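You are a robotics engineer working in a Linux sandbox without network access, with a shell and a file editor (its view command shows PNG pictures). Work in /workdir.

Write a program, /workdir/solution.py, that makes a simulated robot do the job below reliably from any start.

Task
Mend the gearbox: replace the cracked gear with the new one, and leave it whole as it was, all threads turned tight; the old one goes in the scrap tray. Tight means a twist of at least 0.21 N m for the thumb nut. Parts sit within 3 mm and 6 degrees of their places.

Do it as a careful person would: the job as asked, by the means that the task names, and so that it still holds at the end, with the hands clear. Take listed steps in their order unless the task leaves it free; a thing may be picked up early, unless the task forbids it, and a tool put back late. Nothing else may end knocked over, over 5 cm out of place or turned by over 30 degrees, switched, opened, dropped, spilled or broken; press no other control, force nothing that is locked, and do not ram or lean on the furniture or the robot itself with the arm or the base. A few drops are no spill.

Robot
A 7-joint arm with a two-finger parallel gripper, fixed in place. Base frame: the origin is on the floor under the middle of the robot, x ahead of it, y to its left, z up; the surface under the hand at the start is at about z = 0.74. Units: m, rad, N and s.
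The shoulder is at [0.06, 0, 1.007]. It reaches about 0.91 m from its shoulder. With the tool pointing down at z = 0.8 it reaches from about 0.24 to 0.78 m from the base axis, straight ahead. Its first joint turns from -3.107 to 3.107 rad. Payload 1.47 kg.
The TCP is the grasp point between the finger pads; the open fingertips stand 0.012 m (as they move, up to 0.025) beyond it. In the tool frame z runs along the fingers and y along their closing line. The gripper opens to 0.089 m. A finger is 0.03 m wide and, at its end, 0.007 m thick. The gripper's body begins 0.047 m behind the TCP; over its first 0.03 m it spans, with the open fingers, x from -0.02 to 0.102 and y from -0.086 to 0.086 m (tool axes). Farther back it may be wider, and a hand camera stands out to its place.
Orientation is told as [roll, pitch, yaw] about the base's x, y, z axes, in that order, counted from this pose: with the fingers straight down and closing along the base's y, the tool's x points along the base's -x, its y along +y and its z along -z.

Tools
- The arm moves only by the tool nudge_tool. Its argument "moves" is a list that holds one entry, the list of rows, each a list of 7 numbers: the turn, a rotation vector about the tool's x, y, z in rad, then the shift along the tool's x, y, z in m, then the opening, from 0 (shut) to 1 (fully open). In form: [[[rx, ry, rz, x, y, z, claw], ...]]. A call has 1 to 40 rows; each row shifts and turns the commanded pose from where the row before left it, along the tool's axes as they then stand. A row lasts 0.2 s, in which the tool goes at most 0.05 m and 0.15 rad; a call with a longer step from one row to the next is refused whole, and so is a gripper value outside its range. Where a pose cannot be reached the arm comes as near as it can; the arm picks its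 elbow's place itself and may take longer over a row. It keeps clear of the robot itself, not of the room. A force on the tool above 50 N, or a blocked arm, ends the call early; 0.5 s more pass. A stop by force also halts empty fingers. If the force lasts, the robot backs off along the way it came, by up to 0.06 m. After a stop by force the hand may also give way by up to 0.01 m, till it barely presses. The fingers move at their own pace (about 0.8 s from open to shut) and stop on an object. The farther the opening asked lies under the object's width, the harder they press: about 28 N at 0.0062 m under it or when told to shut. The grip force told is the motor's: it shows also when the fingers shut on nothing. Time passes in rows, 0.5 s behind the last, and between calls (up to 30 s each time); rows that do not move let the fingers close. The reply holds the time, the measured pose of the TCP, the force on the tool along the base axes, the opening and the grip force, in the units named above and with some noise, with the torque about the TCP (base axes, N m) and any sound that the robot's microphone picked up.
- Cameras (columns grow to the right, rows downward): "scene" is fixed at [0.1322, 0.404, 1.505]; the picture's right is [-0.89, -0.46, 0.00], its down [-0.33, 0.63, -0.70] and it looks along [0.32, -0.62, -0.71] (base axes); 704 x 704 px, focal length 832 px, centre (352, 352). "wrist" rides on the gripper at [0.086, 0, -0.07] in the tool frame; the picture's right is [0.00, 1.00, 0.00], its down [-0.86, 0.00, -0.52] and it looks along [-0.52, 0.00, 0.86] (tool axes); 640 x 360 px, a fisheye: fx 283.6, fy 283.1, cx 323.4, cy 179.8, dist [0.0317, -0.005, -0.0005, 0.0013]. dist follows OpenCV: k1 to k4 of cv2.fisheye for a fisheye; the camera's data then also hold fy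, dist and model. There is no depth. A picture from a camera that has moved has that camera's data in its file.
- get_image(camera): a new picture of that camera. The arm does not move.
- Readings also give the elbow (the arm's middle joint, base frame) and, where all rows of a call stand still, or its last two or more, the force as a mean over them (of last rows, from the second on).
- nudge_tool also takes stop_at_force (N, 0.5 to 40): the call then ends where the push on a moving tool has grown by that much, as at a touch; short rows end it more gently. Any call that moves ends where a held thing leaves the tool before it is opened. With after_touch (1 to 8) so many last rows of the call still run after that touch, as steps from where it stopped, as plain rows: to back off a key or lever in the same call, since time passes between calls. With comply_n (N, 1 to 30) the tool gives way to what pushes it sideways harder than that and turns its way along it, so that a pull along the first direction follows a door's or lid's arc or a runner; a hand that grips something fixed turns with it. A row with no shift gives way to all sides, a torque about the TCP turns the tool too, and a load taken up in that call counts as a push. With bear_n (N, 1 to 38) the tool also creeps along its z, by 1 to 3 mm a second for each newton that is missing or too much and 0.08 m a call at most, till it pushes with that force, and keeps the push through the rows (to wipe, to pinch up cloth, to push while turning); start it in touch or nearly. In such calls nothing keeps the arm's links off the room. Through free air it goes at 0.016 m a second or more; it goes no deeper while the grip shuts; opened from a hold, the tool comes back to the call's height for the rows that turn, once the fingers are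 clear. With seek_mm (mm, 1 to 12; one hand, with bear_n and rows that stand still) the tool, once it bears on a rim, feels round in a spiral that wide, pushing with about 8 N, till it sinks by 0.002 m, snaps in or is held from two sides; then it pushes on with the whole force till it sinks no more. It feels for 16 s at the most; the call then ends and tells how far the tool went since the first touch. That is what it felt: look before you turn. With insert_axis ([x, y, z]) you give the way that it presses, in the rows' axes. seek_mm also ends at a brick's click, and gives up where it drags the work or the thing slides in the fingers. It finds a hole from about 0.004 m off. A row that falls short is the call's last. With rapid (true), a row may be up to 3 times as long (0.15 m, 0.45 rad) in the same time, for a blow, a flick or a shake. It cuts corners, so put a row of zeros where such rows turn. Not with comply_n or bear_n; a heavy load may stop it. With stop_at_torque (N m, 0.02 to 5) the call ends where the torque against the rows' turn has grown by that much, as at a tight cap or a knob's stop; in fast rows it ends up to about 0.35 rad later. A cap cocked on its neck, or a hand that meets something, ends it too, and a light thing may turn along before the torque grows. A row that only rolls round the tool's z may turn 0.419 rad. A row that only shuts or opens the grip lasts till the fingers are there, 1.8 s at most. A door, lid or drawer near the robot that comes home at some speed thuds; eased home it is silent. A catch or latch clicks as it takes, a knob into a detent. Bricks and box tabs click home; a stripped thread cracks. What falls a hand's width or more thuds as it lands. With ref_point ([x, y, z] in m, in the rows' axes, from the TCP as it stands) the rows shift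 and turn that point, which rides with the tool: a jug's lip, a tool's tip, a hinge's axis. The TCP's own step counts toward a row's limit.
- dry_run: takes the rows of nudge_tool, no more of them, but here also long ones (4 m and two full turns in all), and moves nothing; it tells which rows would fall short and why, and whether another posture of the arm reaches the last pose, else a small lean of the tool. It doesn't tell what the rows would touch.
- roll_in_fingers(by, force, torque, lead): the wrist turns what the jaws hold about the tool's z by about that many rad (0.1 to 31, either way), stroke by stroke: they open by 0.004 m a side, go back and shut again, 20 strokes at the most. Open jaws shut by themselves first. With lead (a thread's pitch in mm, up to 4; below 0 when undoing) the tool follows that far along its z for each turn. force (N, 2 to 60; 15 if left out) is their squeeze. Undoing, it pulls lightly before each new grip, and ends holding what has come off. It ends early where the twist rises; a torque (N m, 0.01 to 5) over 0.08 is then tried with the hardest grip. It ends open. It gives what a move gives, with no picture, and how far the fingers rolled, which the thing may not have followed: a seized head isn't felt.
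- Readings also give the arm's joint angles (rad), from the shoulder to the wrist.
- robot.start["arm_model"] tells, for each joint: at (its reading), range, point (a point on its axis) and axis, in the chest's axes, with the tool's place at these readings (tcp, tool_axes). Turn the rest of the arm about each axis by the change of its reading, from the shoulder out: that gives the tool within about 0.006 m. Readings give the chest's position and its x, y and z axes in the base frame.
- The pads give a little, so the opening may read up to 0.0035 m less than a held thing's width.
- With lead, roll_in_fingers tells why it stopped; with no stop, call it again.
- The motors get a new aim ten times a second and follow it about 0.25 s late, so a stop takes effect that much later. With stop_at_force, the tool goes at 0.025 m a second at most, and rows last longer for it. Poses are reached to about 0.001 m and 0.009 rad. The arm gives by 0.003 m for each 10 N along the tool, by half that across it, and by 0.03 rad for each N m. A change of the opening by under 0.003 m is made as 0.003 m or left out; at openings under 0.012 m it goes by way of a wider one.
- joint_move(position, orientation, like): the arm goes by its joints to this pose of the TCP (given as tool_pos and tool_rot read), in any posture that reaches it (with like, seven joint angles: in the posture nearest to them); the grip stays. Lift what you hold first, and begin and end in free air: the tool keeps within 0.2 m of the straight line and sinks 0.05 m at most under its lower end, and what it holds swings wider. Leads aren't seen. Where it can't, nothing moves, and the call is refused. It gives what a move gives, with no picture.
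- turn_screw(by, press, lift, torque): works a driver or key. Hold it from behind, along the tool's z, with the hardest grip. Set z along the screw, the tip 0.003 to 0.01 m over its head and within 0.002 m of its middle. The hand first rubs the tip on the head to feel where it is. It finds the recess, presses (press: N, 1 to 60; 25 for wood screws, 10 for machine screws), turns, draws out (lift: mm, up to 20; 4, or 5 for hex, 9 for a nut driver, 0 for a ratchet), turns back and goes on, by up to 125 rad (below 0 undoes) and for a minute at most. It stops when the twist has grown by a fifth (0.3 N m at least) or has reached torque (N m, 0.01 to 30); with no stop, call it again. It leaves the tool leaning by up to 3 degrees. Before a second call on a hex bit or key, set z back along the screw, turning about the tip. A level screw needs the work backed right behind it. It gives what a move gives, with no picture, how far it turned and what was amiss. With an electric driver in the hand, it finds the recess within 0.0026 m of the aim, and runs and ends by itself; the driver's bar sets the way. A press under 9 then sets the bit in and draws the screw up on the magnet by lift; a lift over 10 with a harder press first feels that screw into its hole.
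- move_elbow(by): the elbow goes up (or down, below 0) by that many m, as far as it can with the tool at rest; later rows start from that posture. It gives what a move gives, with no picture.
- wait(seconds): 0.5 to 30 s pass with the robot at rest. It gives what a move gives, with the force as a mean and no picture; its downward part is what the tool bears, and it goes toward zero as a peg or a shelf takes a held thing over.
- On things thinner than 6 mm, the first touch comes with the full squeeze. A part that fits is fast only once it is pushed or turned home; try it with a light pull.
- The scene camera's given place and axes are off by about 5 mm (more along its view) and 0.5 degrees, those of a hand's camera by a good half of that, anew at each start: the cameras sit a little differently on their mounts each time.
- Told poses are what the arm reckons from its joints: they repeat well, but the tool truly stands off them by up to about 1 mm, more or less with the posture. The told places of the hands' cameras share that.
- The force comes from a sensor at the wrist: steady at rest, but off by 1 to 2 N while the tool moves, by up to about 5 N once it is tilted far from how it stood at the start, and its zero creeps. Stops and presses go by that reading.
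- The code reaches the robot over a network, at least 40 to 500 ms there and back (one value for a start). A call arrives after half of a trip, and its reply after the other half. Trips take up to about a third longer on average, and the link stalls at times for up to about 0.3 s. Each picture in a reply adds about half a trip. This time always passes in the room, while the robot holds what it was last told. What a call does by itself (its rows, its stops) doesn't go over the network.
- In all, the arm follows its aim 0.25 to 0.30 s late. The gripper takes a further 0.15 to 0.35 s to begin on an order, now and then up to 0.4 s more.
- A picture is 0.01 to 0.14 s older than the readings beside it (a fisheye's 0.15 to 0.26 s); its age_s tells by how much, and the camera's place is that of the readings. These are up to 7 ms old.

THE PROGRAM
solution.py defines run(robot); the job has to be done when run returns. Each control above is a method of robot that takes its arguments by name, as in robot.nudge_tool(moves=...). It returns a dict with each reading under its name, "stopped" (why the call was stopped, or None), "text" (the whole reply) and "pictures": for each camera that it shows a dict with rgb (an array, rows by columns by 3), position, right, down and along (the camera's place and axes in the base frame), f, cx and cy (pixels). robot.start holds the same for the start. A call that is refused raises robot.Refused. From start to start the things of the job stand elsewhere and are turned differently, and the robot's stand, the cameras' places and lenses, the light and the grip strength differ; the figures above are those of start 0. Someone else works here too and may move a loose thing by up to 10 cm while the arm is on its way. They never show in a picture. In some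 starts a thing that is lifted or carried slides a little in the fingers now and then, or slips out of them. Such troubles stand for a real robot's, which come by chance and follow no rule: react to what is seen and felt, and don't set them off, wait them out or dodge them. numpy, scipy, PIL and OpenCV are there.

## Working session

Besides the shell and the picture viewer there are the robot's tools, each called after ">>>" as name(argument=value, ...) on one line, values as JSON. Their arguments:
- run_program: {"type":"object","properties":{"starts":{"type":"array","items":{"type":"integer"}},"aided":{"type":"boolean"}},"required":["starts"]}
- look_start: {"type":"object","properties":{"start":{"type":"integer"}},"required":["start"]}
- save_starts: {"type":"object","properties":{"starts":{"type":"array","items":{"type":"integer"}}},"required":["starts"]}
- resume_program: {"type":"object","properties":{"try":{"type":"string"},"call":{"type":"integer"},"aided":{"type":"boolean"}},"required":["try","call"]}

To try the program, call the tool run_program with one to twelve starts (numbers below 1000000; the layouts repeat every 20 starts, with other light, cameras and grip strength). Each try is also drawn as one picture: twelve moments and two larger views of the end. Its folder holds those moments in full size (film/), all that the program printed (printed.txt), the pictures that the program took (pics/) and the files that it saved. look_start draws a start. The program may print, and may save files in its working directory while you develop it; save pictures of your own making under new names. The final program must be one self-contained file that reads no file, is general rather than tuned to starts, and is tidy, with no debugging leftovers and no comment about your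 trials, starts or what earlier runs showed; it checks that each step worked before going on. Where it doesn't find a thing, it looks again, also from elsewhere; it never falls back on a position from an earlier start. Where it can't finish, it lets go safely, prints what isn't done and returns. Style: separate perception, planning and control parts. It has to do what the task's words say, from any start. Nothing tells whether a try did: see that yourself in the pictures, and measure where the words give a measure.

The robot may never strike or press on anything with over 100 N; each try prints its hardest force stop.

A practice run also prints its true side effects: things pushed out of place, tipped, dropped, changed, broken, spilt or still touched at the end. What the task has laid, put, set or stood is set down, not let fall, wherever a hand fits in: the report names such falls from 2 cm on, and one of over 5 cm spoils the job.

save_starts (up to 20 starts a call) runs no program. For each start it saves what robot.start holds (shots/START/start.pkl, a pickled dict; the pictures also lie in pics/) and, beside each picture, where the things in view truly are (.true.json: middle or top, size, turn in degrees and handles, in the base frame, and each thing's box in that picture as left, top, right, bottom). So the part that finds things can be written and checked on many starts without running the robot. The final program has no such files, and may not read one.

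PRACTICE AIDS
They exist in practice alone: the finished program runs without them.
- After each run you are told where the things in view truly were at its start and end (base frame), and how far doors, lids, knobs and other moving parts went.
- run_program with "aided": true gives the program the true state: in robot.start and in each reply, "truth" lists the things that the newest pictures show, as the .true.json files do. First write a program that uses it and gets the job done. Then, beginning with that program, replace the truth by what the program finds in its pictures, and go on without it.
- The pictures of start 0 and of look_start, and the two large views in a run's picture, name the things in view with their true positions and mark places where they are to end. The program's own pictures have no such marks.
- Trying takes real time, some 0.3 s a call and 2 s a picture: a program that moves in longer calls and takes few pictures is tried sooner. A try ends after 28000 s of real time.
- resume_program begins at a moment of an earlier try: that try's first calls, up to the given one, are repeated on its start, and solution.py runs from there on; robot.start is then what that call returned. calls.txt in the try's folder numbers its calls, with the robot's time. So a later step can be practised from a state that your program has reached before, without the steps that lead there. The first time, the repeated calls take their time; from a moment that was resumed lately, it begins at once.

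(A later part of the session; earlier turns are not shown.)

```bash
cd /workdir && cat src/d_control.py
```

```text
# ======================================================================================
# Control
# ======================================================================================

class Arm:
    """Moves the hand and watches over what it holds."""
    ROW_SHIFT, ROW_TURN, ROW_ROLL, MOST_ROWS = 0.04, 0.14, 0.4, 36

    def __init__(self, robot):
        self.robot = robot
        self.reading = robot.start if "tool_pos" in robot.start else robot.wait(seconds=0.5)
        self.claw = min(self.opening / FULL_OPENING, 1.0)
        self.lean = 0.0
        self.held_width = None

    # ------------------------------------------------------------ readings

    @property
    def tool(self):
        turn = Rotation.from_euler("xyz", self.reading["tool_rot"]).as_matrix()
        return Pose(np.array(self.reading["tool_pos"], float), turn @ hand_axes(0.0))

    @property
    def yaw(self):
        closing = self.tool.axes[:, 1]
        return float(np.arctan2(-closing[0], closing[1]))

    @property
    def height(self):
        return self.reading["tool_pos"][2]

    @property
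    def opening(self):
        return self.reading["grip_width"]

    @property
    def wrist(self):
        """The last joint's angle as it would be with the elbow up."""
        joint = self.reading["joint angles"][6]
        return joint + wrap(wrist_for(self.tool.pos, self.yaw) - joint)

    @property
    def is_twisted(self):
        """Whether the elbow has wandered off to the side."""
        return abs(self.reading["joint angles"][2]) > 1.0

    @property
    def lift_force(self):
        return self.reading.get("mean force", self.reading["ft_force"])[2]

    # ------------------------------------------------------------ calls

    def _call(self, control, **arguments):
        try:
            self.reading = control(**arguments)
        except self.robot.Refused as refusal:
            raise Refusal(f"the robot refused: {refusal}") from refusal
        stopped = self.reading["stopped"]
        has_left = "left the tool" in (stopped or "")
        if self.held_width is not None and (has_left or self.opening < self.held_width - 0.006):
            self.held_width = None
            raise Slipped("it slipped out of the fingers")
        return stopped

    def _send(self, rows, rest=0, **options):
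        """Run rows of turn and shift. Gives the reason if the call was stopped."""
        rows = [[*map(float, row), self.claw] for row in list(rows) + [np.zeros(6)] * rest]
        return self._call(self.robot.nudge_tool, moves=[rows], **options)

    def _glide(self, pos, turn, count, rest):
        """Shift, yaw and take up the wanted lean, easing in and out."""
        start, shift = self.tool.axes, pos - self.tool.pos
        leaning = Rotation.from_matrix(start.T @ hand_axes(self.yaw, self.lean)).as_rotvec()
        count = max(count, int(1.3 * (abs(turn) + np.linalg.norm(leaning)) / self.ROW_TURN) + 1)
        even = np.arange(1, count + 1) / count
        rows, axes, done = [], start, 0.0
        for share in even - 0.045 * np.sin(2 * np.pi * even):
            after = turn_about(Z, turn * share) @ start @ turn_about(leaning, share)
            rows.append([*Rotation.from_matrix(axes.T @ after).as_rotvec(), *(axes.T @ shift) * (share - done)])
            axes, done = after, share
        return self._send(rows, rest)

    # ------------------------------------------------------------ through free air

    def turn_to(self, pos, yaw):
        """The turn about the vertical that leads to a yaw at a place, with the wrist in its range."""
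        return self.wrist + wrap(bearing(pos) - bearing(self.tool.pos)) - wrist_for(pos, yaw)

    def move(self, pos, yaw=None, rest=1):
        """Go in a straight line; a large turn is mostly made before setting off."""
        pos = np.array(pos, float)
        count = min(int(1.3 * np.linalg.norm(pos - self.tool.pos) / self.ROW_SHIFT) + 2, self.MOST_ROWS)
        turn = 0.0 if yaw is None else self.turn_to(pos, yaw)
        excess = abs(turn) - count * self.ROW_TURN / 1.3
        if excess > 0.4:
            self.roll(-np.sign(turn) * excess)
            turn = self.turn_to(pos, yaw)
        stopped = self._glide(pos, turn, count, rest)
        if stopped or np.linalg.norm(self.tool.pos - pos) > 0.015:
            raise Trouble(f"the arm did not get to {np.round(pos, 3)}: {stopped or 'out of reach'}")

    def rise_to(self, z):
        if self.height < z - 0.003:
            self.move([*self.tool.pos[:2], z], rest=0)

    def lean_to(self, lean):
        if lean != self.lean:
            self.lean = lean
            self.move(self.tool.pos)

    def swing(self, pos, yaw):
        """Go by the joints into the posture with the elbow up. Only high over the table."""
        self.lean = 0.0
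        self._call(self.robot.joint_move, position=[float(v) for v in pos], orientation=[0.0, 0.0, float(wrap(yaw))],
                   like=[bearing(pos), 0.1, 0.0, 1.9, 0.0, 1.1, float(wrist_for(pos, yaw))])

    def can_take_up(self, stance, over):
        """Whether the arm can go towards a stance at a height, lean, go over it and sink into it."""
        upright, leaning = hand_axes(stance.yaw), stance.tool.axes
        stage, above = np.r_[staging_place(stance.pos), over], np.r_[stance.pos[:2], over]
        rows = [[0, 0, -self.turn_to(stage, stance.yaw), *self.tool.local(stage)],
                [*Rotation.from_matrix(upright.T @ leaning).as_rotvec(), 0, 0, 0],
                [0, 0, 0, *(above - stage) @ leaning],
                [0, 0, 0, *(stance.pos - above) @ leaning]]
        try:
            reply = self.robot.dry_run(moves=[[[*map(float, row), self.claw] for row in rows]])
        except self.robot.Refused:
            return False
        return not reply.get("would fall short")

    # ------------------------------------------------------------ close to things

    def align(self, target, point=np.zeros(3), yaw=None, within=0.0008):
        """Bring a point of the tool frame exactly over a place, by small steps."""
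        for _ in range(5):
            error = (np.asarray(target) - self.tool.place(point)) * [1, 1, 0]
            turn = 0.0 if yaw is None else wrap(yaw - self.yaw)
            if np.linalg.norm(error) < within and abs(turn) < 0.004:
                return
            count = int(max(np.linalg.norm(error) / self.ROW_SHIFT, abs(turn) / self.ROW_TURN)) + 1
            error = error if np.linalg.norm(error) > 0.003 else 0.55 * error
            self._send([[0, 0, -0.8 * turn / count, *(self.tool.axes.T @ error) / count]] * count, rest=1)

    def slide(self, rise, step=0.004, rest=0, **options):
        """Go straight up or down. Gives the reason if it was stopped."""
        count = min(int(abs(rise) / step) + 1, self.MOST_ROWS)
        return self._send([[0, 0, 0, *(self.tool.axes[2] * rise / count)]] * count, rest, **options)

    def feel_down(self, z, enough, force=4.0, step=0.002):
        """Sink towards `z`; true if something bears. A touch above `enough` is tried once more."""
        for _ in range(5):
            before = self.height
            if not self.slide(z - before, step, stop_at_force=force):
                return False
            if self.height < enough or before - self.height < 0.0007:
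                break
        return True

    def draw_up(self, z):
        """Lift what is held to a height, without forcing it. False if it sticks."""
        return any(not self.slide(z - self.height, 0.005, stop_at_force=10) for _ in range(3))

    def wipe(self, shift):
        """Go along the table, bearing down lightly."""
        count = int(np.linalg.norm(shift) / 0.003) + 1
        self._send([[0, 0, 0, *(self.tool.axes.T @ shift / count)]] * count, bear_n=5)

    def feel_for_hole(self):
        self._send([], rest=3, bear_n=5, seek_mm=5)

    def roll(self, angle, sink=0.0, pace=ROW_ROLL, **options):
        """Turn about the fingers' own axis; positive is the way that tightens a nut."""
        count = min(int(abs(angle) / pace) + 1, self.MOST_ROWS)
        return self._send([[0, 0, angle / count, 0, 0, sink / count]] * count, **options)

    # ------------------------------------------------------------ the fingers

    def set_opening(self, width):
        self.held_width = None
        self.claw = min(width / FULL_OPENING, 1.0)
        self._send([], rest=1)

    def grip(self, width):
        """Shut the fingers on something that should be this wide."""
        self.set_opening(0.0)
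        if abs(self.opening - width) > 0.004:
            raise Trouble(f"the fingers shut to {self.opening:.3f} m, not {width:.3f} m")
        self.held_width = self.opening

    def tighten(self, torque):
        """Twist a nut with the hardest grip. True if the twist rose to the torque."""
        self.held_width = None
        self._call(self.robot.roll_in_fingers, by=1.5, force=60, torque=torque, lead=1000 * THREAD_PITCH)
        self.claw = min(self.opening / FULL_OPENING, 1.0)
        return "rose to the torque" in self.reading["text"]


class Hand:
    """Takes, carries and lays down parts, keeping them and itself clear of the rest."""

    def __init__(self, arm, kit):
        self.arm, self.kit = arm, kit
        self.part = None            # what it carries
        self.in_hand = None         # the pose of what it has gripped, in the tool frame

    # ------------------------------------------------------------ getting about

    @property
    def drop(self):
        """How far the fingers and their load may hang under the TCP."""
        if self.part is None:
            return FINGERTIP
        leans = (0.0, self.arm.lean, standing_lean(self.in_hand))
        return max(load_drop(self.part.kind, self.in_hand, lean) for lean in leans)

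    @property
    def travel_height(self):
        return self.kit.table + HEADROOM + self.drop

    def safe_height(self, start, end):
        radius = COVER_HALF[0] if self.part is self.kit.cover else 0.05
        return max(self.kit.layout.safe_height(start, end, radius, self.drop), self.travel_height)

    def rise(self):
        """Go straight up to where nothing is in the way, and stand the hand upright."""
        arm = self.arm
        arm.rise_to(self.travel_height)
        if arm.lean and not is_in_reach(arm.tool.pos):
            arm.move([*staging_place(arm.tool.pos), arm.height])
        arm.lean_to(0.0)

    def soar(self, place, yaw):
        """Go high up; then, if there is a way, over or near a place and into the arm's best posture."""
        pos = np.r_[within_reach(place, 0.32, 0.62), self.travel_height + 0.19]
        self.rise()
        self.arm.rise_to(pos[2])
        with suppress(Refusal):
            self.arm.swing(pos, yaw)

    def hover(self, place, yaw, extra=0.0):
        """Go over a place, to the travel height or some way above it."""
        arm = self.arm
        self.rise()
        if self.part is None and arm.is_twisted:
            self.soar(place, yaw)
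        z = self.travel_height + extra
        safe = self.safe_height(arm.tool.pos, place)
        arm.rise_to(max(z, safe))
        arm.move([*place[:2], max(z, safe)], yaw)
        if safe > z:
            arm.move([*place[:2], z])

    def take_up_first(self, stances):
        """Hover and lean over the first of some stances that the arm can do, and give it."""
        self.rise()
        for stance in islice(stances, 60):
            if abs(stance.lean) < 0.1 or self.arm.can_take_up(stance, self.travel_height):
                self.hover(staging_place(stance.pos), stance.yaw)
                self.arm.lean_to(stance.lean)
                if not is_in_reach(stance.pos):
                    self.arm.move([*stance.pos[:2], self.arm.height])
                return stance
        raise Trouble("the hand cannot get there")

    # ------------------------------------------------------------ taking

    def open_for(self, part):
        self.arm.set_opening(open_width(part.kind.width))

    def sink_to(self, z, margin, step):
        """Go down through what should be free air."""
        if self.arm.feel_down(z, z + margin, 6.0, step) and self.arm.height > z + margin:
            raise Trouble("the hand met something on its way down")

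    def aim_at(self, part):
        square = self.arm.yaw + wrap(part.pose.yaw - self.arm.yaw, np.pi)
        self.arm.align(part.pose.pos, yaw=square if part.kind is COVER else None)

    def come_over(self, part):
        """Bring the open fingers just above an upright part."""
        z = part.pose.pos[2] + part.kind.height + FINGERTIP + 0.008
        if part.mounted:
            z = max(z, self.kit.table + SHAFT_TOP + FINGERTIP + 0.004)
        self.sink_to(z, 0.003, 0.005)
        self.aim_at(part)

    def close_on(self, part):
        """Sink round an upright part from just above it, and grip it."""
        arm = self.arm
        z = part.pose.pos[2] + part.kind.grip_height
        self.sink_to(z, 0.002, 0.004)
        if abs(arm.height - z) > 0.0006:
            arm.slide(z - arm.height)
        arm.grip(part.kind.width)
        flipped = abs(wrap(part.pose.yaw - arm.yaw)) > np.pi / 2
        self.in_hand = Pose(arm.tool.local(part.pose.pos) * [1, 0, 1],
                            hand_axes(0.0).T @ turn_about(Z, np.pi * flipped))

    def carry(self, part, caught_till=0.0):
        """Lift the gripped part; up to a height of its foot, it may catch on something."""
        self.part, part.mounted, part.drags = part, False, 0
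        z = min(caught_till + self.drop, self.travel_height)
        if z > self.arm.height and not self.arm.draw_up(z):
            raise Trouble(f"the {part.name} sticks")
        self.rise()

    def take_off(self, part):
        """Lift a gear or the cover off the box."""
        self.open_for(part)
        self.hover(part.pose.pos, self.kit.layout.box_yaw(part, self.arm.wrist))
        self.come_over(part)
        self.close_on(part)
        self.carry(part, self.kit.table + part.kind.post + 0.004)

    def drag(self, part, shift):
        """Press the shut fingers on a part, and draw it along the table."""
        arm = self.arm
        stance = self.kit.layout.press_stance(part, shift, arm.wrist)
        self.hover(stance.pos, stance.yaw)
        arm.set_opening(0.0)
        self.sink_to(stance.pos[2] + 0.008, 0.003, 0.005)
        arm.feel_down(stance.pos[2] - 0.004, stance.pos[2] + 0.002)
        arm.wipe(shift)
        self.kit.layout.missed.clear()
        part.pose, part.drags = Pose(part.pose.pos + shift, part.pose.axes), part.drags + 1
        self.rise()

    def seize(self, part, stances):
        """Take a part that lies anyhow."""
        arm, layout = self.arm, self.kit.layout
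        stance = self.take_up_first(stances)
        layout.missed.append(stance)
        arm.set_opening(open_width(stance.width))
        arm.align(stance.pos)
        self.sink_to(stance.pos[2], 0.005, 0.004)
        arm.grip(stance.width)
        layout.missed.clear()
        self.in_hand = arm.tool.relative(part.pose)
        self.carry(part, self.kit.table + HEADROOM)

    # ------------------------------------------------------------ laying down

    def set_down(self, z):
        """Lower the TCP towards a height till the part stands. Gives how far above it that was."""
        if not self.arm.feel_down(z + 0.012, z + 0.012, 5.0, 0.005):
            self.arm.feel_down(z - 0.008, z + 0.002, 3.0)
        return self.arm.height - z

    def let_go(self):
        """Open the fingers and draw them clear."""
        arm = self.arm
        if self.part is not None:
            self.part.pose = arm.tool.compose(self.in_hand)
        self.part = None
        if arm.claw == 0:
            arm.set_opening(open_width(arm.opening))
        arm.slide(0.025, 0.01)
        self.rise()

    def park(self):
        """Lay the carried part on a bare spot of the table."""
        arm, part, layout = self.arm, self.part, self.kit.layout
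        for _ in range(4):
            stance = self.take_up_first(layout.ways_to_stand(part, self.in_hand, arm.opening, arm.wrist))
            early = self.set_down(stance.pos[2])
            if early < 0.012:
                self.let_go()
                part.pose = Pose.upright([*part.pose.pos[:2], self.kit.table], part.pose.yaw)
                part.astray |= early > 0.004
                layout.spots.pop(part, None)
                return
            layout.rule_out(arm.tool.compose(self.in_hand), part.kind)
        raise Trouble(f"no bare spot was found for the {part.name}")

    def recover(self):
        """Get the hand empty and clear, whatever went wrong."""
        for remedy in (self._park_load, self._ground_load, self.let_go):
            try:
                remedy()
            except MISHAPS as trouble:
                print(f"Trouble in recovering: {trouble}")

    def _park_load(self):
        if self.part is not None and self.arm.held_width is not None:
            self.carry(self.part, self.kit.table + HEADROOM)
            self.park()

    def _ground_load(self):
        if self.part is not None and self.arm.held_width is not None:
            self.set_down(self.kit.table + self.drop)
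```

```bash
cd /workdir && cat runs/039_start111/printed.txt; ls runs/039_start111/film; ls runs/039_start111/pics | grep png | tr '\n' ' '; echo; awk '$2>225 && $2<330' runs/039_start111/calls.txt | tr '\n' ';'; echo; cat dev/trace.py; cat dev/rec.py
```

```text
Trouble at 'take off the nut at the new gear': it slipped out of the fingers
Trouble at 'fit the green gear': the green gear has slid in the fingers
The gearbox is mended.
00_0s.png
01_29s.png
02_64s.png
03_102s.png
04_151s.png
05_217s.png
06_275s.png
07_378s.png
08_524s.png
09_649s.png
10_771s.png
11_862s.png
000_scene.png 000_wrist.png 001_scene.png 004_wrist.png 007_wrist.png 009_wrist.png 012_wrist.png 015_wrist.png 019_wrist.png 021_wrist.png 025_wrist.png 028_wrist.png 110_wrist.png 176_wrist.png 179_wrist.png 183_wrist.png 186_wrist.png 189_wrist.png 192_wrist.png 216_wrist.png 220_wrist.png 223_wrist.png 238_wrist.png 254_wrist.png 272_wrist.png 282_wrist.png 293_wrist.png 294_wrist.png 297_wrist.png 301_wrist.png 308_wrist.png 317_wrist.png 320_wrist.png 324_wrist.png 330_wrist.png 335_wrist.png 340_wrist.png 348_wrist.png 351_wrist.png 353_wrist.png 358_wrist.png 372_wrist.png 375_wrist.png 378_wrist.png 381_wrist.png 383_wrist.png 389_wrist.png 393_wrist.png 398_wrist.png 405_wrist.png 408_wrist.png 412_wrist.png 426_wrist.png 428_wrist.png 439_wrist.png 475_wrist.png 480_wrist.png 482_wrist.png 492_wrist.png 534_wrist.png 538_wrist.png 540_wrist.png 
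128 225.5 s nudge_tool;129 226.2 s nudge_tool;130 227.4 s nudge_tool;131 231.2 s nudge_tool;132 232.0 s nudge_tool;133 233.7 s nudge_tool;134 237.1 s nudge_tool;135 238.5 s nudge_tool;136 240.1 s nudge_tool;137 241.1 s nudge_tool;138 242.7 s nudge_tool;139 244.8 s nudge_tool;140 246.2 s nudge_tool;141 247.4 s nudge_tool;142 249.0 s nudge_tool;143 250.2 s nudge_tool;144 251.8 s nudge_tool;145 251.8 s get_image;146 253.2 s nudge_tool;147 255.0 s nudge_tool;148 255.1 s get_image;149 256.5 s nudge_tool;150 258.5 s nudge_tool;151 258.6 s get_image;152 261.5 s nudge_tool;153 263.1 s nudge_tool;154 263.1 s get_image;155 264.6 s nudge_tool;156 266.8 s nudge_tool;157 266.8 s get_image;158 268.3 s nudge_tool;159 270.4 s nudge_tool;160 270.5 s get_image;161 274.8 s nudge_tool;162 276.6 s nudge_tool;163 282.2 s nudge_tool;164 284.1 s nudge_tool;165 288.7 s nudge_tool;166 288.8 s dry_run;167 289.9 s nudge_tool;168 292.1 s nudge_tool;169 296.8 s nudge_tool;170 301.2 s nudge_tool;171 303.0 s nudge_tool;172 303.7 s nudge_tool;173 304.9 s nudge_tool;174 306.1 s nudge_tool;175 307.4 s nudge_tool;176 310.6 s nudge_tool;177 312.0 s nudge_tool;178 314.2 s nudge_tool;179 316.8 s joint_move;180 319.0 s nudge_tool;181 319.0 s get_image;182 320.5 s nudge_tool;183 322.7 s nudge_tool;184 322.8 s get_image;185 324.2 s nudge_tool;186 326.4 s nudge_tool;187 326.4 s get_image;188 329.9 s nudge_tool;


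# ---- development tracing (not part of the final file)
import pickle as _pk, functools as _ft, traceback as _tb
_T=dict(f=None,depth=0,log=[],n=0,last=None)
def _w(s): _T['f'].write('  '*_T['depth']+s+'\n'); _T['f'].flush()
def _fmt(x):
    if isinstance(x,Part): return x.name
    if isinstance(x,Kind): return x.shape
    if isinstance(x,Stance): return 'S(%s y%.2f l%.2f w%.3f)'%(np.round(x.pos*1e3,1).tolist(),x.yaw,x.lean,x.width)
    if isinstance(x,Pose): return 'P(%s %.3f t%.1f)'%(np.round(x.pos*1e3,1).tolist(),x.yaw,np.degrees(x.tilt))
    if isinstance(x,(float,np.floating)): return '%.4f'%x
    if isinstance(x,np.ndarray): return str(np.round(x,4).tolist()) if x.size<10 else 'arr'
    if isinstance(x,(list,tuple)): return '['+', '.join(_fmt(i) for i in x)+']' if len(x)<8 else 'list%d'%len(x)
    if x is None or isinstance(x,(bool,int,str,np.bool_)): return str(x)
    return type(x).__name__
def _wrap(fn,name,skip,quiet=False):
    @_ft.wraps(fn)
    def g(*a,**k):
        if quiet:
            r=fn(*a,**k); _w('. %s(%s) -> %s'%(name,', '.join(_fmt(x) for x in a[skip:]),_fmt(r))); return r
        _w('> %s(%s)'%(name,', '.join(_fmt(x) for x in a[skip:]))); _T['depth']+=1
        try: r=fn(*a,**k)
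        except Exception as e: _w('!! %r'%e); raise
        finally: _T['depth']-=1
        if r is not None: _w('< %s %s'%(name,_fmt(r)))
        return r
    return g
for _c in (Job,Scout,Hand):
  for _n,_f in list(vars(_c).items()):
    if callable(_f) and _n not in('__init__','steps','run','first_looks','hover','rise','safe_height','three_wrists','places_round','open_for','sink_to','aim_at','_park_load','_ground_load','can_wait'): setattr(_c,_n,_wrap(_f,_n,1))
for _n in ('fit_pose','calibrate','find_gearbox','rise_over_seat','shift_in_hand','find_fallen'): globals()[_n]=_wrap(globals()[_n],_n,{'calibrate':3,'rise_over_seat':1,'shift_in_hand':1,'find_fallen':1}.get(_n,2),True)
Outline.best_pose=_wrap(Outline.best_pose,'best_pose',1,True)
class _Spy:
    def __init__(s,r): s.r=r; s.start=r.start; s.Refused=r.Refused; _T['last']=r.start
    def __getattr__(s,name):
        def call(**k):
            r=_T.get('inject',lambda f,n,k:f(**k))(getattr(s.r,name),name,k); _T['n']+=1
            if name=='get_image':
                L=_T['last']; job=_T.get('job'); p=dict(r['pictures'][k['camera']])
                _T['log'].append(dict(tag=str(_T['n']),cam=k['camera'],pic=p,pos=L.get('tool_pos'),rot=L.get('tool_rot'),w=L.get('grip_width'),truth=r.get('truth'),mount=job and job.scout.eyes.mount,tic=job and job.scout.eyes.tcp_in_camera,table=job and job.kit.table,held=job and job.hand.part and job.hand.part.name,in_hand=job and job.hand.in_hand and (job.hand.in_hand.pos,job.hand.in_hand.axes),box=job and job.layout and (job.layout.box.pos,job.layout.box.yaw)))
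                h=''
                if job and job.hand.part and r.get('truth'):
                    tr=r['truth']; tr=tr['things'] if isinstance(tr,dict) else tr
                    tl=job.arm.tool
                    c=[t for t in tr if 'centre' in t and flat_distance(t['centre'],tl.pos)<0.02 and abs(t['centre'][2]-tl.pos[2])<0.06]
                    h=' TRUE '+' '.join('%s %s tilt %s'%(t['name'],np.round(tl.local(t['centre'])*1e3,1),t['tilt']) for t in c)
                _w('#%d PIC %d %s%s'%(_T['n'],len(_T['log'])-1,k['camera'],h))
            elif name=='dry_run':
                _w('#%d dry_run %r'%(_T['n'],str(r.get('would fall short'))[:100]))
            else:
                _T['last']=r
                o={a:b for a,b in k.items() if a!='moves'}
                m=np.array(k['moves'][0]) if 'moves' in k else None
                extra=[l for l in r['text'].split('\n') if not l.startswith(('clock','tool_','ft_','grip','joint','elbow','chest','mean force','stopped in'))]
                _w('#%d %s %s t%.0f p%s r%s F%s Tz%s w%.4f q%s %s %s'%(_T['n'],name if m is None else '%dr'%len(m),o or '',r['clock'],np.round(np.array(r['tool_pos'])*1e3,1).tolist(),r['tool_rot'],r.get('mean force',r['ft_force']),r['ft_torque'][2],r['grip_width'],' '.join('%.1f'%q for q in r['joint angles']),(r['stopped'] or '')[:110],extra or ''))
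            return r
        return call
def run(robot):
    _T['f']=open('trace.txt','w')
    try:
        job=Job(_Spy(robot)); _T['job']=job; job.run()
    except Exception: _w(_tb.format_exc()); print(_tb.format_exc()[-600:])
    finally:
        print('clock',_T['last']['clock'],'calls',_T['n'],'pics',len(_T['log']))
        for e in _T['log']: e['pic']['rgb']=cv2.imencode('.png',e['pic']['rgb'])[1]
        _pk.dump(_T['log'],open('log.pkl','wb'))
# condensed recovery story of a run: python dev/rec.py RUN [from_line]
exec(open('/workdir/dev/t7.py').read().split("def one(a)")[0])
import re
NAMES['cover']='acrylic cover'
r=sys.argv[1]; L=log(r); S=iter(sets(r)); on=False; last=''
for n,l in enumerate(open(f'/workdir/runs/{r}/trace.txt')):
    l=l.strip(); o=None
    if l.startswith('INJECT') and 'END' not in l: o=l; on=True
    if l.startswith('< close_views'):
        part,idx=next(S); mid=np.mean([L[i]['pos'] for i in idx],0)
        ts=[t for i in idx for t in things(L[i]['truth'],NAMES[part])] if L[idx[0]]['truth'] else []
        t=min(ts,key=lambda t:flat_distance(t['centre'],mid)) if ts else None
        o='  pics %d true %s'%(idx[0],t and (t['centre'],t['tilt']))
    if l.startswith('. find_fallen'): o='    found '+l.split('-> ')[1]
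    if l.startswith('. rise_over_seat') and on and not l.endswith('None'): o='    rise'+l.split('->')[1]
    if l.startswith('< take_up_first') and on: o='      '+l[16:70]
    if l.startswith(('> drag','> seize','> park','> search','> pick_up','> shove')) and on: o='    '+l[:70]
    if l.startswith('#') and 'force on the tool' in l and on: o='        stop '+re.search(r' p(\[.*?\])',l).group(1)
    if l.startswith('< attempt'): on=False
    if l.startswith('!!'):
        on=True
        if l!=last: o='    '+l[:90]
    last=l
    if o and n>=int(sys.argv[2] if len(sys.argv)>2 else 0): print(n,o)
```

```bash
cd /workdir && python - <<'E'
import cv2, numpy as np
d='runs/039_start111/pics/'
ims=[]
for n in ['176','179','183','186','189','192','216','220','223']:
    im=cv2.imread(d+n+'_wrist.png'); cv2.putText(im,n,(5,25),0,0.8,(0,255,255),2); ims.append(im)
cv2.imwrite('/tmp/m111.png',np.vstack([np.hstack(ims[i:i+3]) for i in (0,3,6)]))
E
```

```text
(no output)
```

View /tmp/m111.png

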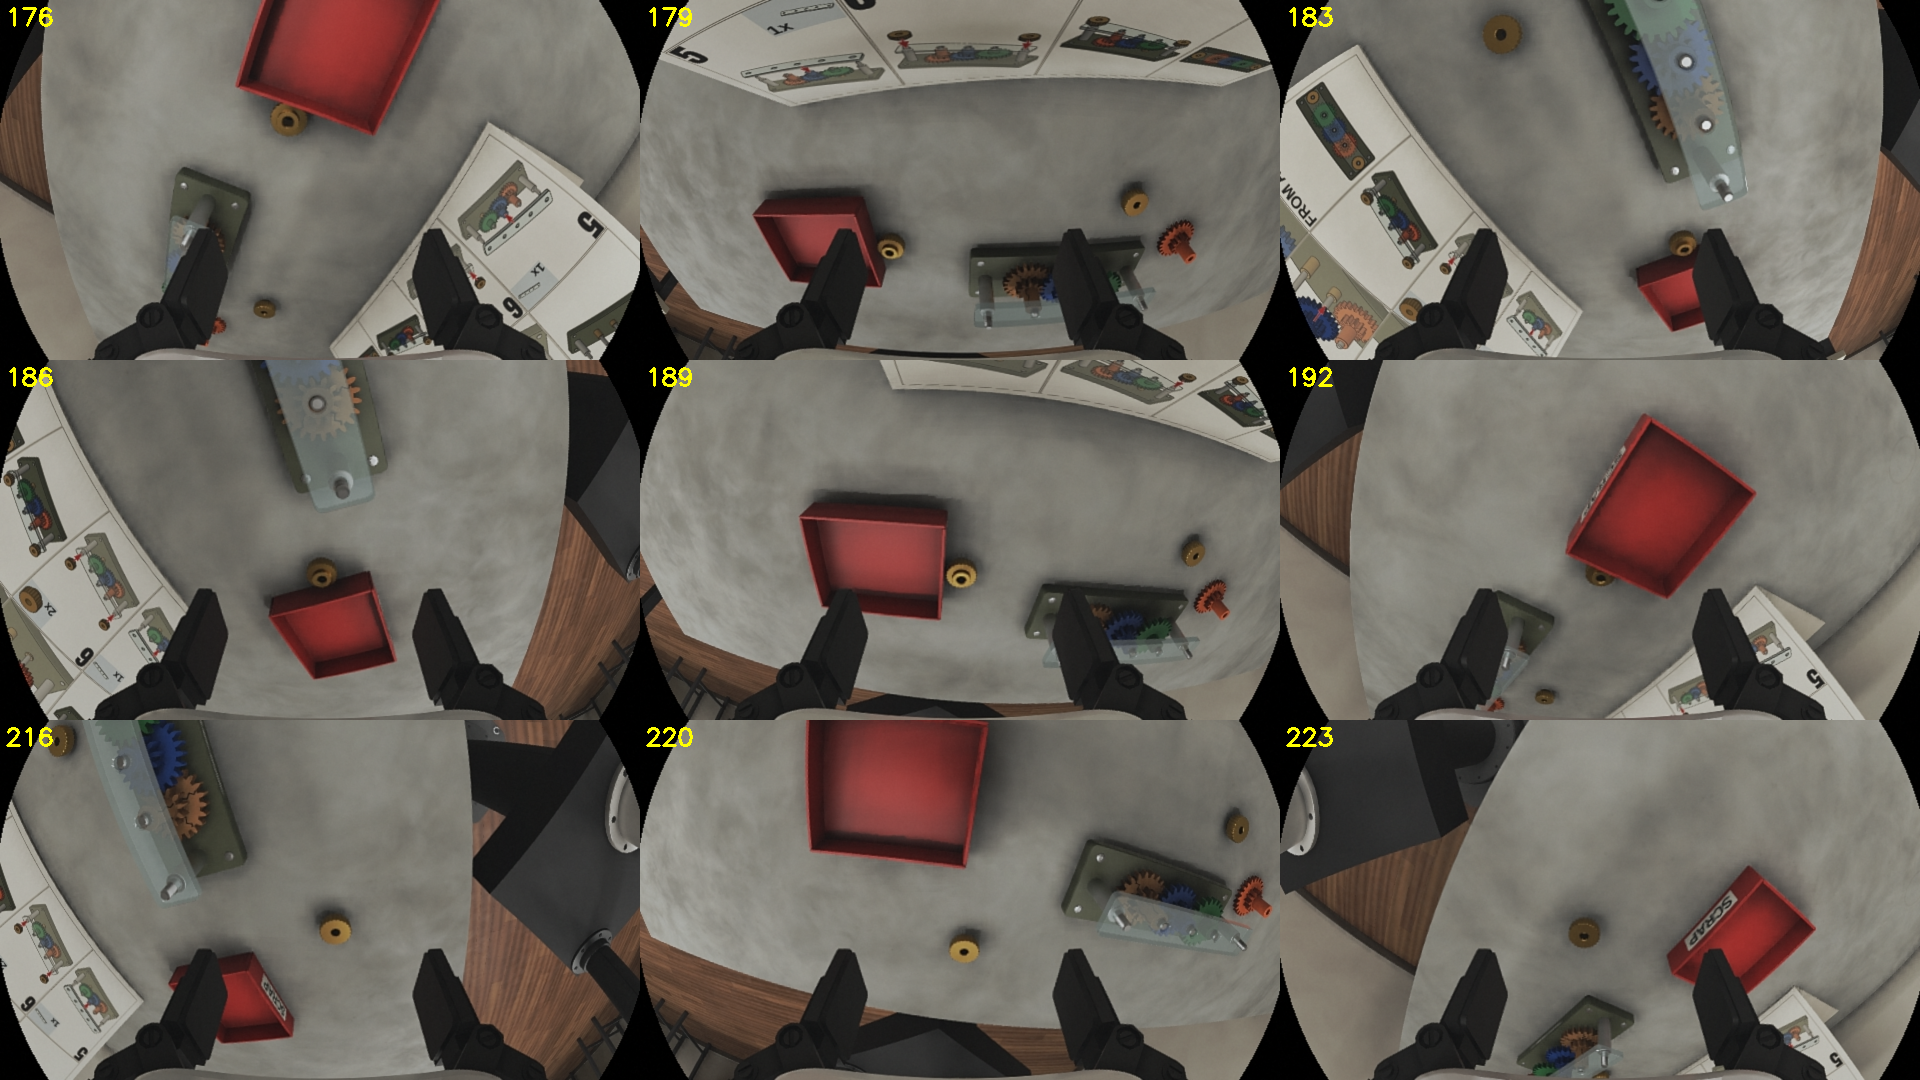

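```bash
cd /workdir && cat src/c_planning.py
```

```text
# ======================================================================================
# Planning
# ======================================================================================

SHOULDER = np.array([0.06, 0.0])
ARM_SPAN = (0.21, 0.69)     # from the shoulder to the wrist, on the floor plan
HAND_LENGTH = 0.19          # from the wrist to the TCP
REACH = (0.30, 0.70)        # where parts may be laid, from the base's axis
WRIST_LIMIT = 2.75
HOME_SLACK = {"gear": 0.004, "nut": 0.003, "cover": 0.0045}     # as pictures tell it
ROLL_OUT = {"gear": 0.13, "nut": 0.22, "cover": 0.0}            # how far a part may get if it falls
LEANS = (-0.35, 1.25)       # how far the hand can lean close to the table: camera down, camera up
HEADROOM = 0.098            # whatever travels stays this far over the table
ALL_ROUND = np.arange(24) * np.pi / 12
SPARE = 0.015               # the fingers open this much wider than what they are to take
SHUT = -SPARE               # a stance's width when the fingers are to stay shut
HAND_SWEEP = 0.125          # the radius that the hand's body and camera need to turn all round


def hand_axes(yaw, lean=0.0):
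    """The tool's axes. Its back leans towards `yaw`, and the camera is on the other side."""
    return turn_about(Z, yaw) @ turn_about(Y, lean) @ np.diag([-1.0, 1.0, -1.0])


def bearing(pos):
    return float(np.arctan2(pos[1] - SHOULDER[1], pos[0] - SHOULDER[0]))


def within_reach(pos, nearest, farthest):
    """The nearest place on the floor plan that lies within these distances of the base's axis."""
    radius = np.hypot(pos[0], pos[1])
    return np.asarray(pos[:2]) * np.clip(radius, nearest, farthest) / radius


def arm_span(pos, yaw, lean):
    return flat_distance(pos - HAND_LENGTH * hand_axes(yaw, lean)[:, 2], SHOULDER)


def is_in_reach(pos, yaw=0.0, lean=0.0):
    return arm_span(pos, yaw, lean) < ARM_SPAN[1]


def staging_place(pos):
    """Where the hand can stand upright before it leans and goes out over a place."""
    return pos[:2] if is_in_reach(pos) else within_reach(pos, *REACH)


def wrist_for(pos, yaw):
    """The last joint's angle with the elbow up and the hand at this place and yaw."""
    return wrap(np.pi + bearing(pos) - yaw)


def yaw_for(pos, wrist):
    return wrap(np.pi + bearing(pos) - wrist)


def turning_cost(pos, yaw, wrist):
    """What it costs to take up a yaw, coming from a wrist angle."""
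    wanted = wrist_for(pos, yaw)
    return abs(wanted - wrist) + 1000 * (abs(wanted) > WRIST_LIMIT - 0.2)


def righting_lean(in_hand):
    """The hand's lean at which a thing held in this pose would be upright."""
    return wrap(np.arctan2(in_hand.axes[0, 2], -in_hand.axes[2, 2]) - 1.0) + 1.0


def standing_lean(in_hand):
    """The nearest to the righting lean that the hand can do close to the table."""
    return float(np.clip(righting_lean(in_hand), *LEANS))


@dataclass(frozen=True)
class Stance:
    """A place and attitude of the hand, and the width of what is between the fingers there."""
    pos: np.ndarray
    yaw: float
    lean: float
    width: float

    @property
    def tool(self):
        return Pose(self.pos, hand_axes(self.yaw, self.lean))

    def is_like(self, other):
        """Whether the fingertips are in much the same place."""
        tips = [stance.tool.place(FINGERTIP * Z) for stance in (self, other)]
        return np.linalg.norm(tips[0] - tips[1]) < 0.004 and abs(wrap(self.yaw - other.yaw, np.pi)) < 0.3


def open_width(width):
    return width + SPARE


def finger_drop(lean):
    """How far the lowest corner of the fingers lies under the TCP."""
    return FINGERTIP * np.cos(lean) + FINGER_HALF * abs(np.sin(lean))


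def load_drop(kind, in_hand, lean):
    """How far the lowest point of a held thing, or of the fingers, lies under the TCP."""
    points = in_hand.place(rims_of(kind)) @ hand_axes(0.0, lean).T
    return max(-points[..., 2].min(), finger_drop(lean))


def hand_slabs(opening):
    """The hand as slabs in the tool frame: from x, to x, half width in y, and front in z."""
    half = opening / 2
    return [(-0.015, 0.015, half + 0.008, FINGERTIP), (-0.015, 0.015, half + 0.016, 0.008),
            (-0.018, 0.018, half + 0.024, -0.012), (-0.02, 0.02, min(half + 0.045, 0.086), -0.027),
            (-0.03, 0.102, 0.086, -0.047), (-0.05, 0.05, 0.05, -0.10)]


def clearance(obstacles, stance):
    """How far the open hand stays from the nearest of some points, each the top of something."""
    x, y, z = stance.tool.local(obstacles).T
    return min(np.max([near - x, x - far, np.abs(y) - half, z - front], 0).min(initial=1.0)
               for near, far, half, front in hand_slabs(open_width(stance.width)))


def top_points(kind, pose):
    """Points along the upper edges of a thing."""
    if kind.discs:
        return pose.place(np.vstack([rings([radius + 0.002], 20, top)[0] for radius, _, top in kind.discs]))
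    return pose.place(outline(COVER_HALF if kind is COVER else TRAY_HALF, step=0.008) + kind.height * Z)


def distance_to(kind, pose, points):
    """How far points lie outside a thing's footprint."""
    local = Pose.upright(pose.place(kind.middle * Z), pose.yaw).local(points)[..., :2]
    if kind.discs:
        return np.linalg.norm(local, axis=-1) - kind.radius
    return (np.abs(local) - (COVER_HALF if kind is COVER else TRAY_HALF)).max(-1)


def grips_on(kind, pose):
    """Ways to take a thing that lies anyhow: a point of it between the fingertips, yaw, lean, width,
    and how far the fingertips' middle is to be from that point along the tool's x.

    The fingers come along its axis as usual where they can, or else across its widest disc.
    For a thing that lies far out, they come aslant, and may take it by its two ends.
    """
    axis, grasp = pose.axes[:, 2], pose.place((kind.height - kind.depth) * Z)
    slants = () if is_in_reach(pose.pos) else (0.45, 0.7, 0.95)
    if kind is COVER:
        yaws = pose.yaw + np.array([0, np.pi])
    elif np.sin(pose.tilt) < 0.15:
        yaws = ALL_ROUND
    else:
        yaws = np.arctan2(axis[1], axis[0]) + np.array([0, np.pi])
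    for yaw in yaws:
        along = np.arctan2(axis @ turn_about(Z, yaw)[:, 0], axis[2])
        lean = np.clip(along, *LEANS)
        if abs(along - lean) < 0.25:
            yield from ((grasp, yaw, lean, kind.width, offset) for offset in (0.0, 0.007, -0.007))
        if abs(along) < 0.25:
            yield from ((grasp, yaw, lean, kind.width, FINGER_HALF) for lean in slants)
        if kind.discs and pose.tilt > (0.5 if is_in_reach(grasp, yaw, lean) else 0.2):
            for lean, offset in product((-0.25, 0.0, *slants), (0.0, 0.006, -0.006, 0.012, -0.012)):
                beyond = pose.place(kind.middle * Z) + 0.33 * kind.radius * hand_axes(yaw, lean)[:, 2]
                yield beyond, yaw, lean, 2 * kind.radius - 0.0007, offset
        if kind.discs and abs(axis[2]) < 0.2:
            yield from ((pose.place(kind.height / 2 * Z), yaw + np.pi / 2, lean, kind.height, 0.0) for lean in slants)


class Layout:
    """What stands where on the table, and the choices that follow from that."""

    def __init__(self, box, table_map, parts):
        self.box, self.map, self.parts = box, table_map, parts
        self.table = box.pos[2]
        self.spots = {}             # places kept free for parts
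        self.missed = []            # stances in which the hand did not get hold of a fallen part
        self.inland = self._inland()
        self.clutter = self._clutter()
        grid, depth = self.map.grid[::2, ::2], self.clutter[::2, ::2]
        flank = (depth > 0) & (depth < 0.125)
        self.strangers = grid[flank] + np.outer(2.2 * depth[flank], Z)

    def _inland(self):
        """For each cell, how far it lies behind the table's front edge, which runs along the box."""
        nearward = self.box.local(self.map.grid)[..., 1] * np.sign(self.box.local(np.zeros(3))[1])
        return np.percentile(nearward[self.map.bare], 99) - nearward

    def _clutter(self):
        """For each cell, how deep it lies within something else that stands on the table.

        Such things are taken to rise steeply from their outline.
        """
        local = self.box.local(self.map.grid)
        known = np.linalg.norm(np.maximum(np.abs(local[..., :2]) - PLATE_HALF, 0), axis=-1) < 0.05
        for part in self.parts:
            if part.pose is not None and not part.mounted:
                known |= distance_to(part.kind, part.pose, self.map.grid) < 0.03
        known |= self.inland < 0.015
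        return ndimage.distance_transform_edt(self.map.seen & ~self.map.bare & ~known) * self.map.STEP

    def seat(self, part):
        return self.box.compose(Pose(np.array([part.station, 0.0, part.kind.seat])))

    def rise_of(self, part):
        """How high a mounted part is over its seat."""
        return part.pose.pos[2] - self.seat(part).pos[2]

    def mount(self, part, rise=0.0):
        """Note that a part is on its shaft or studs."""
        part.mounted, part.pose = True, self.seat(part).compose(Pose(rise * Z))

    def could_be_at(self, part, pos):
        """False within the clutter and at the part's twin."""
        cell = np.round((pos[:2] - self.map.grid[0, 0, :2]) / self.map.STEP).astype(int)
        twins = [p for p in self.parts if p is not part and p.kind is part.kind]
        return (self.clutter[tuple(np.clip(cell, 0, len(self.clutter) - 1))] < 0.02
                and all(flat_distance(pos, twin.pose.pos) > 0.015 for twin in twins))

    def obstacles(self, but):
        """The tops of the gearbox and of the loose things, save one."""
        points = [outline(PLATE_HALF, inset, 0.008) + PLATE_TOP * Z for inset in (0.0, 0.015)]
        for station in COVER_HOLES:
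            stud = abs(station) == STUD_STATION
            points.append(rings([0.008 if stud else 0.004], 8, STUD_TOP if stud else SHAFT_TOP, station)[0])
        return np.vstack([self.box.place(np.vstack(points))]
                         + [top_points(p.kind, p.pose) for p in self.parts if p is not but])

    def safe_height(self, start, end, radius, drop):
        """The TCP's least height between two places at which the hand may face any way.

        What hangs under the TCP has this radius and drop.
        """
        way = np.linspace(start[:2], end[:2], 15)
        distance = np.linalg.norm(self.strangers[:, None, :2] - way, axis=-1).min(1)
        needed = self.strangers[:, 2] + np.where(distance < radius + 0.01, drop + 0.01, -0.035)
        return needed[distance < HAND_SWEEP].max(initial=0.0)

    def _roominess(self, obstacles, stance):
        return 3 * min(clearance(obstacles, stance), 0.010) + min(clearance(self.strangers, stance), 0.02)

    def _roomiest(self, part, stances, wrist):
        """The best of some stances: roomy first, then with the wrist near an angle."""
        obstacles = self.obstacles(part)
        return max(stances, key=lambda s: self._roominess(obstacles, s) - 0.002 * turning_cost(s.pos, s.yaw, wrist))

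    def grip_stance(self, part, pose, wrist):
        """How the hand best holds a part that stands upright in a pose."""
        kind = part.kind
        yaws = pose.yaw + np.array([0, np.pi]) if kind is COVER else self.box.yaw + ALL_ROUND
        tcp = pose.place(kind.grip_height * Z)
        return self._roomiest(part, [Stance(tcp, yaw, 0.0, kind.width) for yaw in yaws], wrist)

    def press_stance(self, part, shift, wrist):
        """How the shut fingers best press on the top of a part that is to be shifted."""
        points = part.pose.place(rims_of(part.kind)).reshape(-1, 3)
        tcp = points[points[:, 2] > points[:, 2].max() - 0.001].mean(0) + FINGERTIP * Z
        for ahead in (0.0, 0.003, 0.006):
            place = tcp + ahead * shift / np.linalg.norm(shift)
            stance = self._roomiest(part, [Stance(place, yaw, 0.0, SHUT) for yaw in self.box.yaw + ALL_ROUND], wrist)
            if clearance(self.obstacles(part), stance) > 0.002:
                break
        return stance

    def way_out(self, part, stance):
        """A shift along the table that frees a part which leaves the hand no room, or None."""
        obstacles = np.vstack([self.obstacles(part), self.strangers])
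        missed = any(flat_distance(other.pos, stance.pos) < 0.015 for other in self.missed)
        is_tippy = part.kind.shape == "gear" and part.pose.tilt < 0.5
        if is_tippy or part.drags >= 2 or clearance(obstacles, stance) > 0.002 and not missed:
            return None
        obstacles = obstacles[obstacles[:, 2] > part.pose.place(rims_of(part.kind))[..., 2].min() + 0.004]

        def gap(shift):
            return np.mean([distance_to(part.kind, part.pose, obstacles - share * shift).min() for share in (0.3, 1.0)])
        in_tray = any(p.kind is TRAY and distance_to(TRAY, p.pose, part.pose.pos) < 0 for p in self.parts)
        lengths = (0.024,) if in_tray else (0.024, 0.045)
        best = max((length * way for length in lengths for way in turn_about(Z, ALL_ROUND)[:, :, 0]), key=gap)
        return best if gap(0 * best) < min(gap(best) - 0.004, 0.03) else None

    def box_yaw(self, part, wrist):
        """The yaw at which the fingers close across the box, the nearer way round."""
        return min((self.box.yaw, self.box.yaw + np.pi), key=lambda yaw: turning_cost(self.seat(part).pos, yaw, wrist))

    def ways_to_seize(self, part, pose):
        """Stances for taking a fallen part, the best first: roomy, untried, and fit to set it upright."""
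        obstacles, rated = self.obstacles(part), []
        for point, yaw, lean, width, offset in grips_on(part.kind, pose):
            tcp = point + hand_axes(yaw, lean) @ [offset, 0.0, -FINGERTIP]
            tcp[2] = max(tcp[2], self.table + finger_drop(lean) + 0.0012)
            stance = Stance(tcp, yaw, lean, width)
            in_hand = stance.tool.relative(pose)
            left = abs(righting_lean(in_hand) - standing_lean(in_hand))
            flaws = (0.01 * left + 0.002 * abs(lean) + 0.8 * abs(offset)
                     + 0.0003 * min(turning_cost(tcp, yaw, 0.0), 30)
                     + 0.02 * sum(stance.is_like(other) for other in self.missed))
            rated.append((self._roominess(obstacles, stance) - flaws, stance))
        return [s for _, s in sorted(rated, key=lambda pair: -pair[0]) if is_in_reach(s.pos, s.yaw, s.lean)]

    def ways_to_stand(self, part, in_hand, width, wrist):
        """Stances that set a held part on a bare spot, as upright as the hand can.

        They leave the hand room to take the part again once the gearbox is closed.
        """
        kind, lean = part.kind, standing_lean(in_hand)
        closed = [top_points(p.kind, self.seat(p)) for p in self.parts if p.kind in (NUT, COVER)]
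        obstacles = np.vstack([self.obstacles(part), self.strangers, *closed])
        height = self.table + load_drop(kind, in_hand, lean)
        yaws = self.box.yaw + ALL_ROUND[::12 if kind is COVER else 2]
        wrist, limit = (wrist, WRIST_LIMIT) if lean < 0.5 else (0.0, 0.8)
        for spot in self.free_spots(part):
            for yaw in sorted(yaws, key=lambda yaw: turning_cost(spot, yaw, wrist)):
                tcp = spot - hand_axes(yaw, lean) @ in_hand.place(kind.middle * Z)
                stance = Stance(np.array([*tcp[:2], height]), yaw, lean, width)
                if (abs(wrist_for(tcp, yaw)) < limit and arm_span(tcp, yaw, lean) > ARM_SPAN[0]
                        and clearance(obstacles, stance) > 0.009):
                    yield stance

    def room_for(self, part):
        """For each cell, how far a part's middle line would be from anything else if it lay there."""
        room = ndimage.distance_transform_edt(np.pad(self.map.bare, 1))[1:-1, 1:-1] * self.map.STEP
        for other in self.parts:
            for pose in (other.pose, self.spots.get(other)):
                if other is not part and pose is not None:
                    room = np.minimum(room, distance_to(other.kind, pose, self.map.grid))
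        if part.kind is not COVER:
            return room
        along = self.box.axes[:2, 0] / self.map.STEP
        return np.min([ndimage.shift(room, along * station, order=0) for station in np.linspace(-0.09, 0.09, 7)], 0)

    def free_spots(self, part):
        """Bare, reachable places for a part, the best first: near, roomy, and safe if it falls on the way."""
        kind, seat = part.kind, self.seat(part).pos
        grid, room, inland = (cells[::2, ::2] for cells in (self.map.grid, self.room_for(part), self.inland))
        radius = np.linalg.norm(grid[..., :2], axis=-1)
        crossed = sum(distance_to(other.kind, other.pose, (grid + seat) / 2) < 0.01
                      for other in self.parts if other is not part and not other.mounted)
        cost = (np.linalg.norm(grid - seat, axis=-1) + 0.1 * crossed
                + 0.5 * np.maximum(radius - np.linalg.norm(self.box.pos[:2]), 0)
                + 3.0 * np.maximum(kind.radius + 0.04 - room, 0)
                + np.maximum(ROLL_OUT[kind.shape] - inland, 0))
        usable = (room > kind.radius + 0.02) & (radius > REACH[0]) & (radius < REACH[1])
        return grid[usable][np.argsort(cost[usable])]

    def reserve_spot(self, part):
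        """Keep a place free for a part, so that others do not take the only one that suits it."""
        in_hand = Pose(part.kind.grip_height * Z, hand_axes(0.0).T)
        stance = next(self.ways_to_stand(part, in_hand, part.kind.width, 0.0), None)
        if stance is None:
            raise Trouble(f"there is no room on the table for the {part.name}")
        self.spots[part] = stance.tool.compose(in_hand)

    def rule_out(self, pose, kind):
        self.map.bare &= distance_to(kind, pose, self.map.grid) > 0


class Kit:
    """The things of the job, and what is known of their places."""

    def __init__(self):
        self.nuts = [Part("nut at the green gear", NUT, -STUD_STATION, mounted=True),
                     Part("nut at the new gear", NUT, STUD_STATION, mounted=True)]
        self.cover = Part("cover", COVER, 0.0, mounted=True)
        self.green = Part("green gear", GREEN, -SHAFT_PITCH, mounted=True)
        self.blue = Part("blue gear", BLUE, 0.0, mounted=True)
        self.cracked = Part("cracked gear", CRACKED, SHAFT_PITCH, mounted=True)
        self.new = Part("new gear", NEW, SHAFT_PITCH)
        self.tray = Part("scrap tray", TRAY)
        self.parts = [*self.nuts, self.cover, self.green, self.blue, self.cracked, self.new, self.tray]
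        self.table = NOMINAL_TABLE
        self.layout = None

    def look_alikes(self, part):
        """The other loose parts, known to stand upright, whose colour may be taken for this one's."""
        return [other for other in self.parts
                if other is not part and other.kind.discs and not (other.mounted or other.astray)
                and abs(other.kind.hue[0] - part.kind.hue[0]) < 20]

    def is_home(self, part):
        return part.mounted and self.layout.rise_of(part) < HOME_SLACK[part.kind.shape]

    def is_in_tray(self, part):
        middle = part.pose.place(part.kind.middle * Z)
        lowest = part.pose.place(rims_of(part.kind))[..., 2].min()
        inside = -distance_to(TRAY, self.tray.pose, middle)
        return inside > part.kind.radius - 0.008 and lowest < self.table + 0.012

    def is_settled(self, part):
        """Whether a part rests in a way that the job can go on from."""
        stands = part.pose.tilt < 0.05 and abs(part.pose.pos[2] - self.table) < 0.001
        return part.mounted or stands and is_in_reach(part.pose.pos) and not self.is_in_tray(part)
```

```bash
cd /workdir && ls -t dev | head -30; ls runs | tail -30; for f in dev/rep*.py; do echo "== $f"; head -40 $f; done 2>/dev/null
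```

```text
exp_drop.py
exp_where.py
par.py
exp_break.py
t8.py
spots.py
trace.py
t7.py
rec.py
inject2.py
slips.py
sub.py
outcomes.py
inject.py
show_fit.py
e11.py
e10.py
build.sh
q.py
pics.py
sol.py
t6.py
t5.py
t4.py
mounts.pkl
t3.py
t2.py
t1.py
colstat.py
cam.py
031_start93
031_start98
032_start73
033_start73
034_start100
034_start101
034_start102
034_start103
034_start104
034_start105
034_start106
034_start107
034_start108
034_start109
035_start109
036_start109
037_start109
038_start12
038_start15
038_start9
039_start110
039_start111
039_start112
039_start113
039_start114
039_start115
039_start116
039_start117
039_start118
039_start119
== dev/rep*.py
```

View /workdir/runs/039_start111/film/06_275s.png

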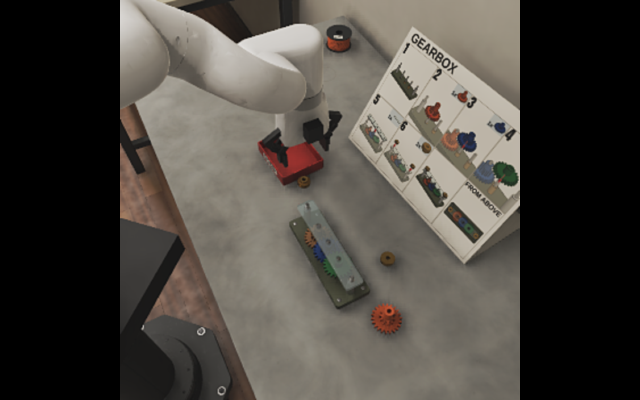

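```bash
cd /workdir && cat > solution.py <<'E'
def run(robot):
    print(robot.start.get("text"))
    robot.get_image(camera="scene")
E
```

```text
(no output)
```

>>> resume_program(try="039_start111", call=165)

```text
start 111: the program ran to its end; ended at 289 s after 1 calls; force stops 1, the hardest at 50 N; side effects: gb nut0 is still touched; picture: runs/040_start111/film.png
truly, at the start (base frame, m): new gear middle [0.632, 0.167, 0.762], turned 59.0 degrees; blue gear middle [0.486, 0.26, 0.784], turned -45.0 degrees; green gear middle [0.516, 0.231, 0.789], turned -45.0 degrees; acrylic cover middle [0.486, 0.26, 0.806], turned -45.0 degrees; thumb nut middle [0.421, 0.325, 0.818], turned -45.0 degrees; thumb nut middle [0.552, 0.195, 0.818], turned -45.0 degrees; cracked gear middle [0.457, 0.29, 0.779], turned -45.0 degrees; scrap tray top [0.338, 0.479, 0.744], turned -45.0 degrees; scrap tray middle [0.338, 0.479, 0.755], turned -45.0 degrees
truly, at the end (base frame, m): new gear middle [0.632, 0.167, 0.762], turned 59.0 degrees; blue gear middle [0.486, 0.26, 0.784], turned -45.0 degrees; green gear middle [0.516, 0.231, 0.789], turned -45.0 degrees; acrylic cover middle [0.487, 0.26, 0.806], turned -45.0 degrees; thumb nut middle [0.377, 0.43, 0.847], turned -41.0 degrees; thumb nut middle [0.607, 0.289, 0.749], turned -103.0 degrees; cracked gear middle [0.457, 0.29, 0.779], turned -45.0 degrees; scrap tray top [0.322, 0.492, 0.744], turned -42.0 degrees; scrap tray middle [0.322, 0.492, 0.755], turned -42.0 degrees; gearbox leaflet middle [0.661, 0.537, 0.873], turned -40.0 degrees
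clock: 288.7
tool_pos: [0.3807, 0.4254, 0.8645]
tool_rot: [-0.004, 0.0, -0.784]
ft_force: [-0.1, -0.3, -0.6]
ft_torque: [0.02, -0.02, -0.01]
grip_width: 0.0292
gripper_force: 28.1
joint angles: [0.803, 0.326, 0.133, 1.93, -0.054, 0.892, -1.396]
elbow: [0.1549, 0.1082, 1.2681]
joints allow a turn about the tool's z of: [5.061, -1.745]
chest position: [0.0001, -0.0001, 1.007]
chest axes: [[1.0, 0.0, 0.0], [0.0, 1.0, 0.0], [0.0, 0.0, 1.0]]
stops so far: 1, the hardest at 50 N
```

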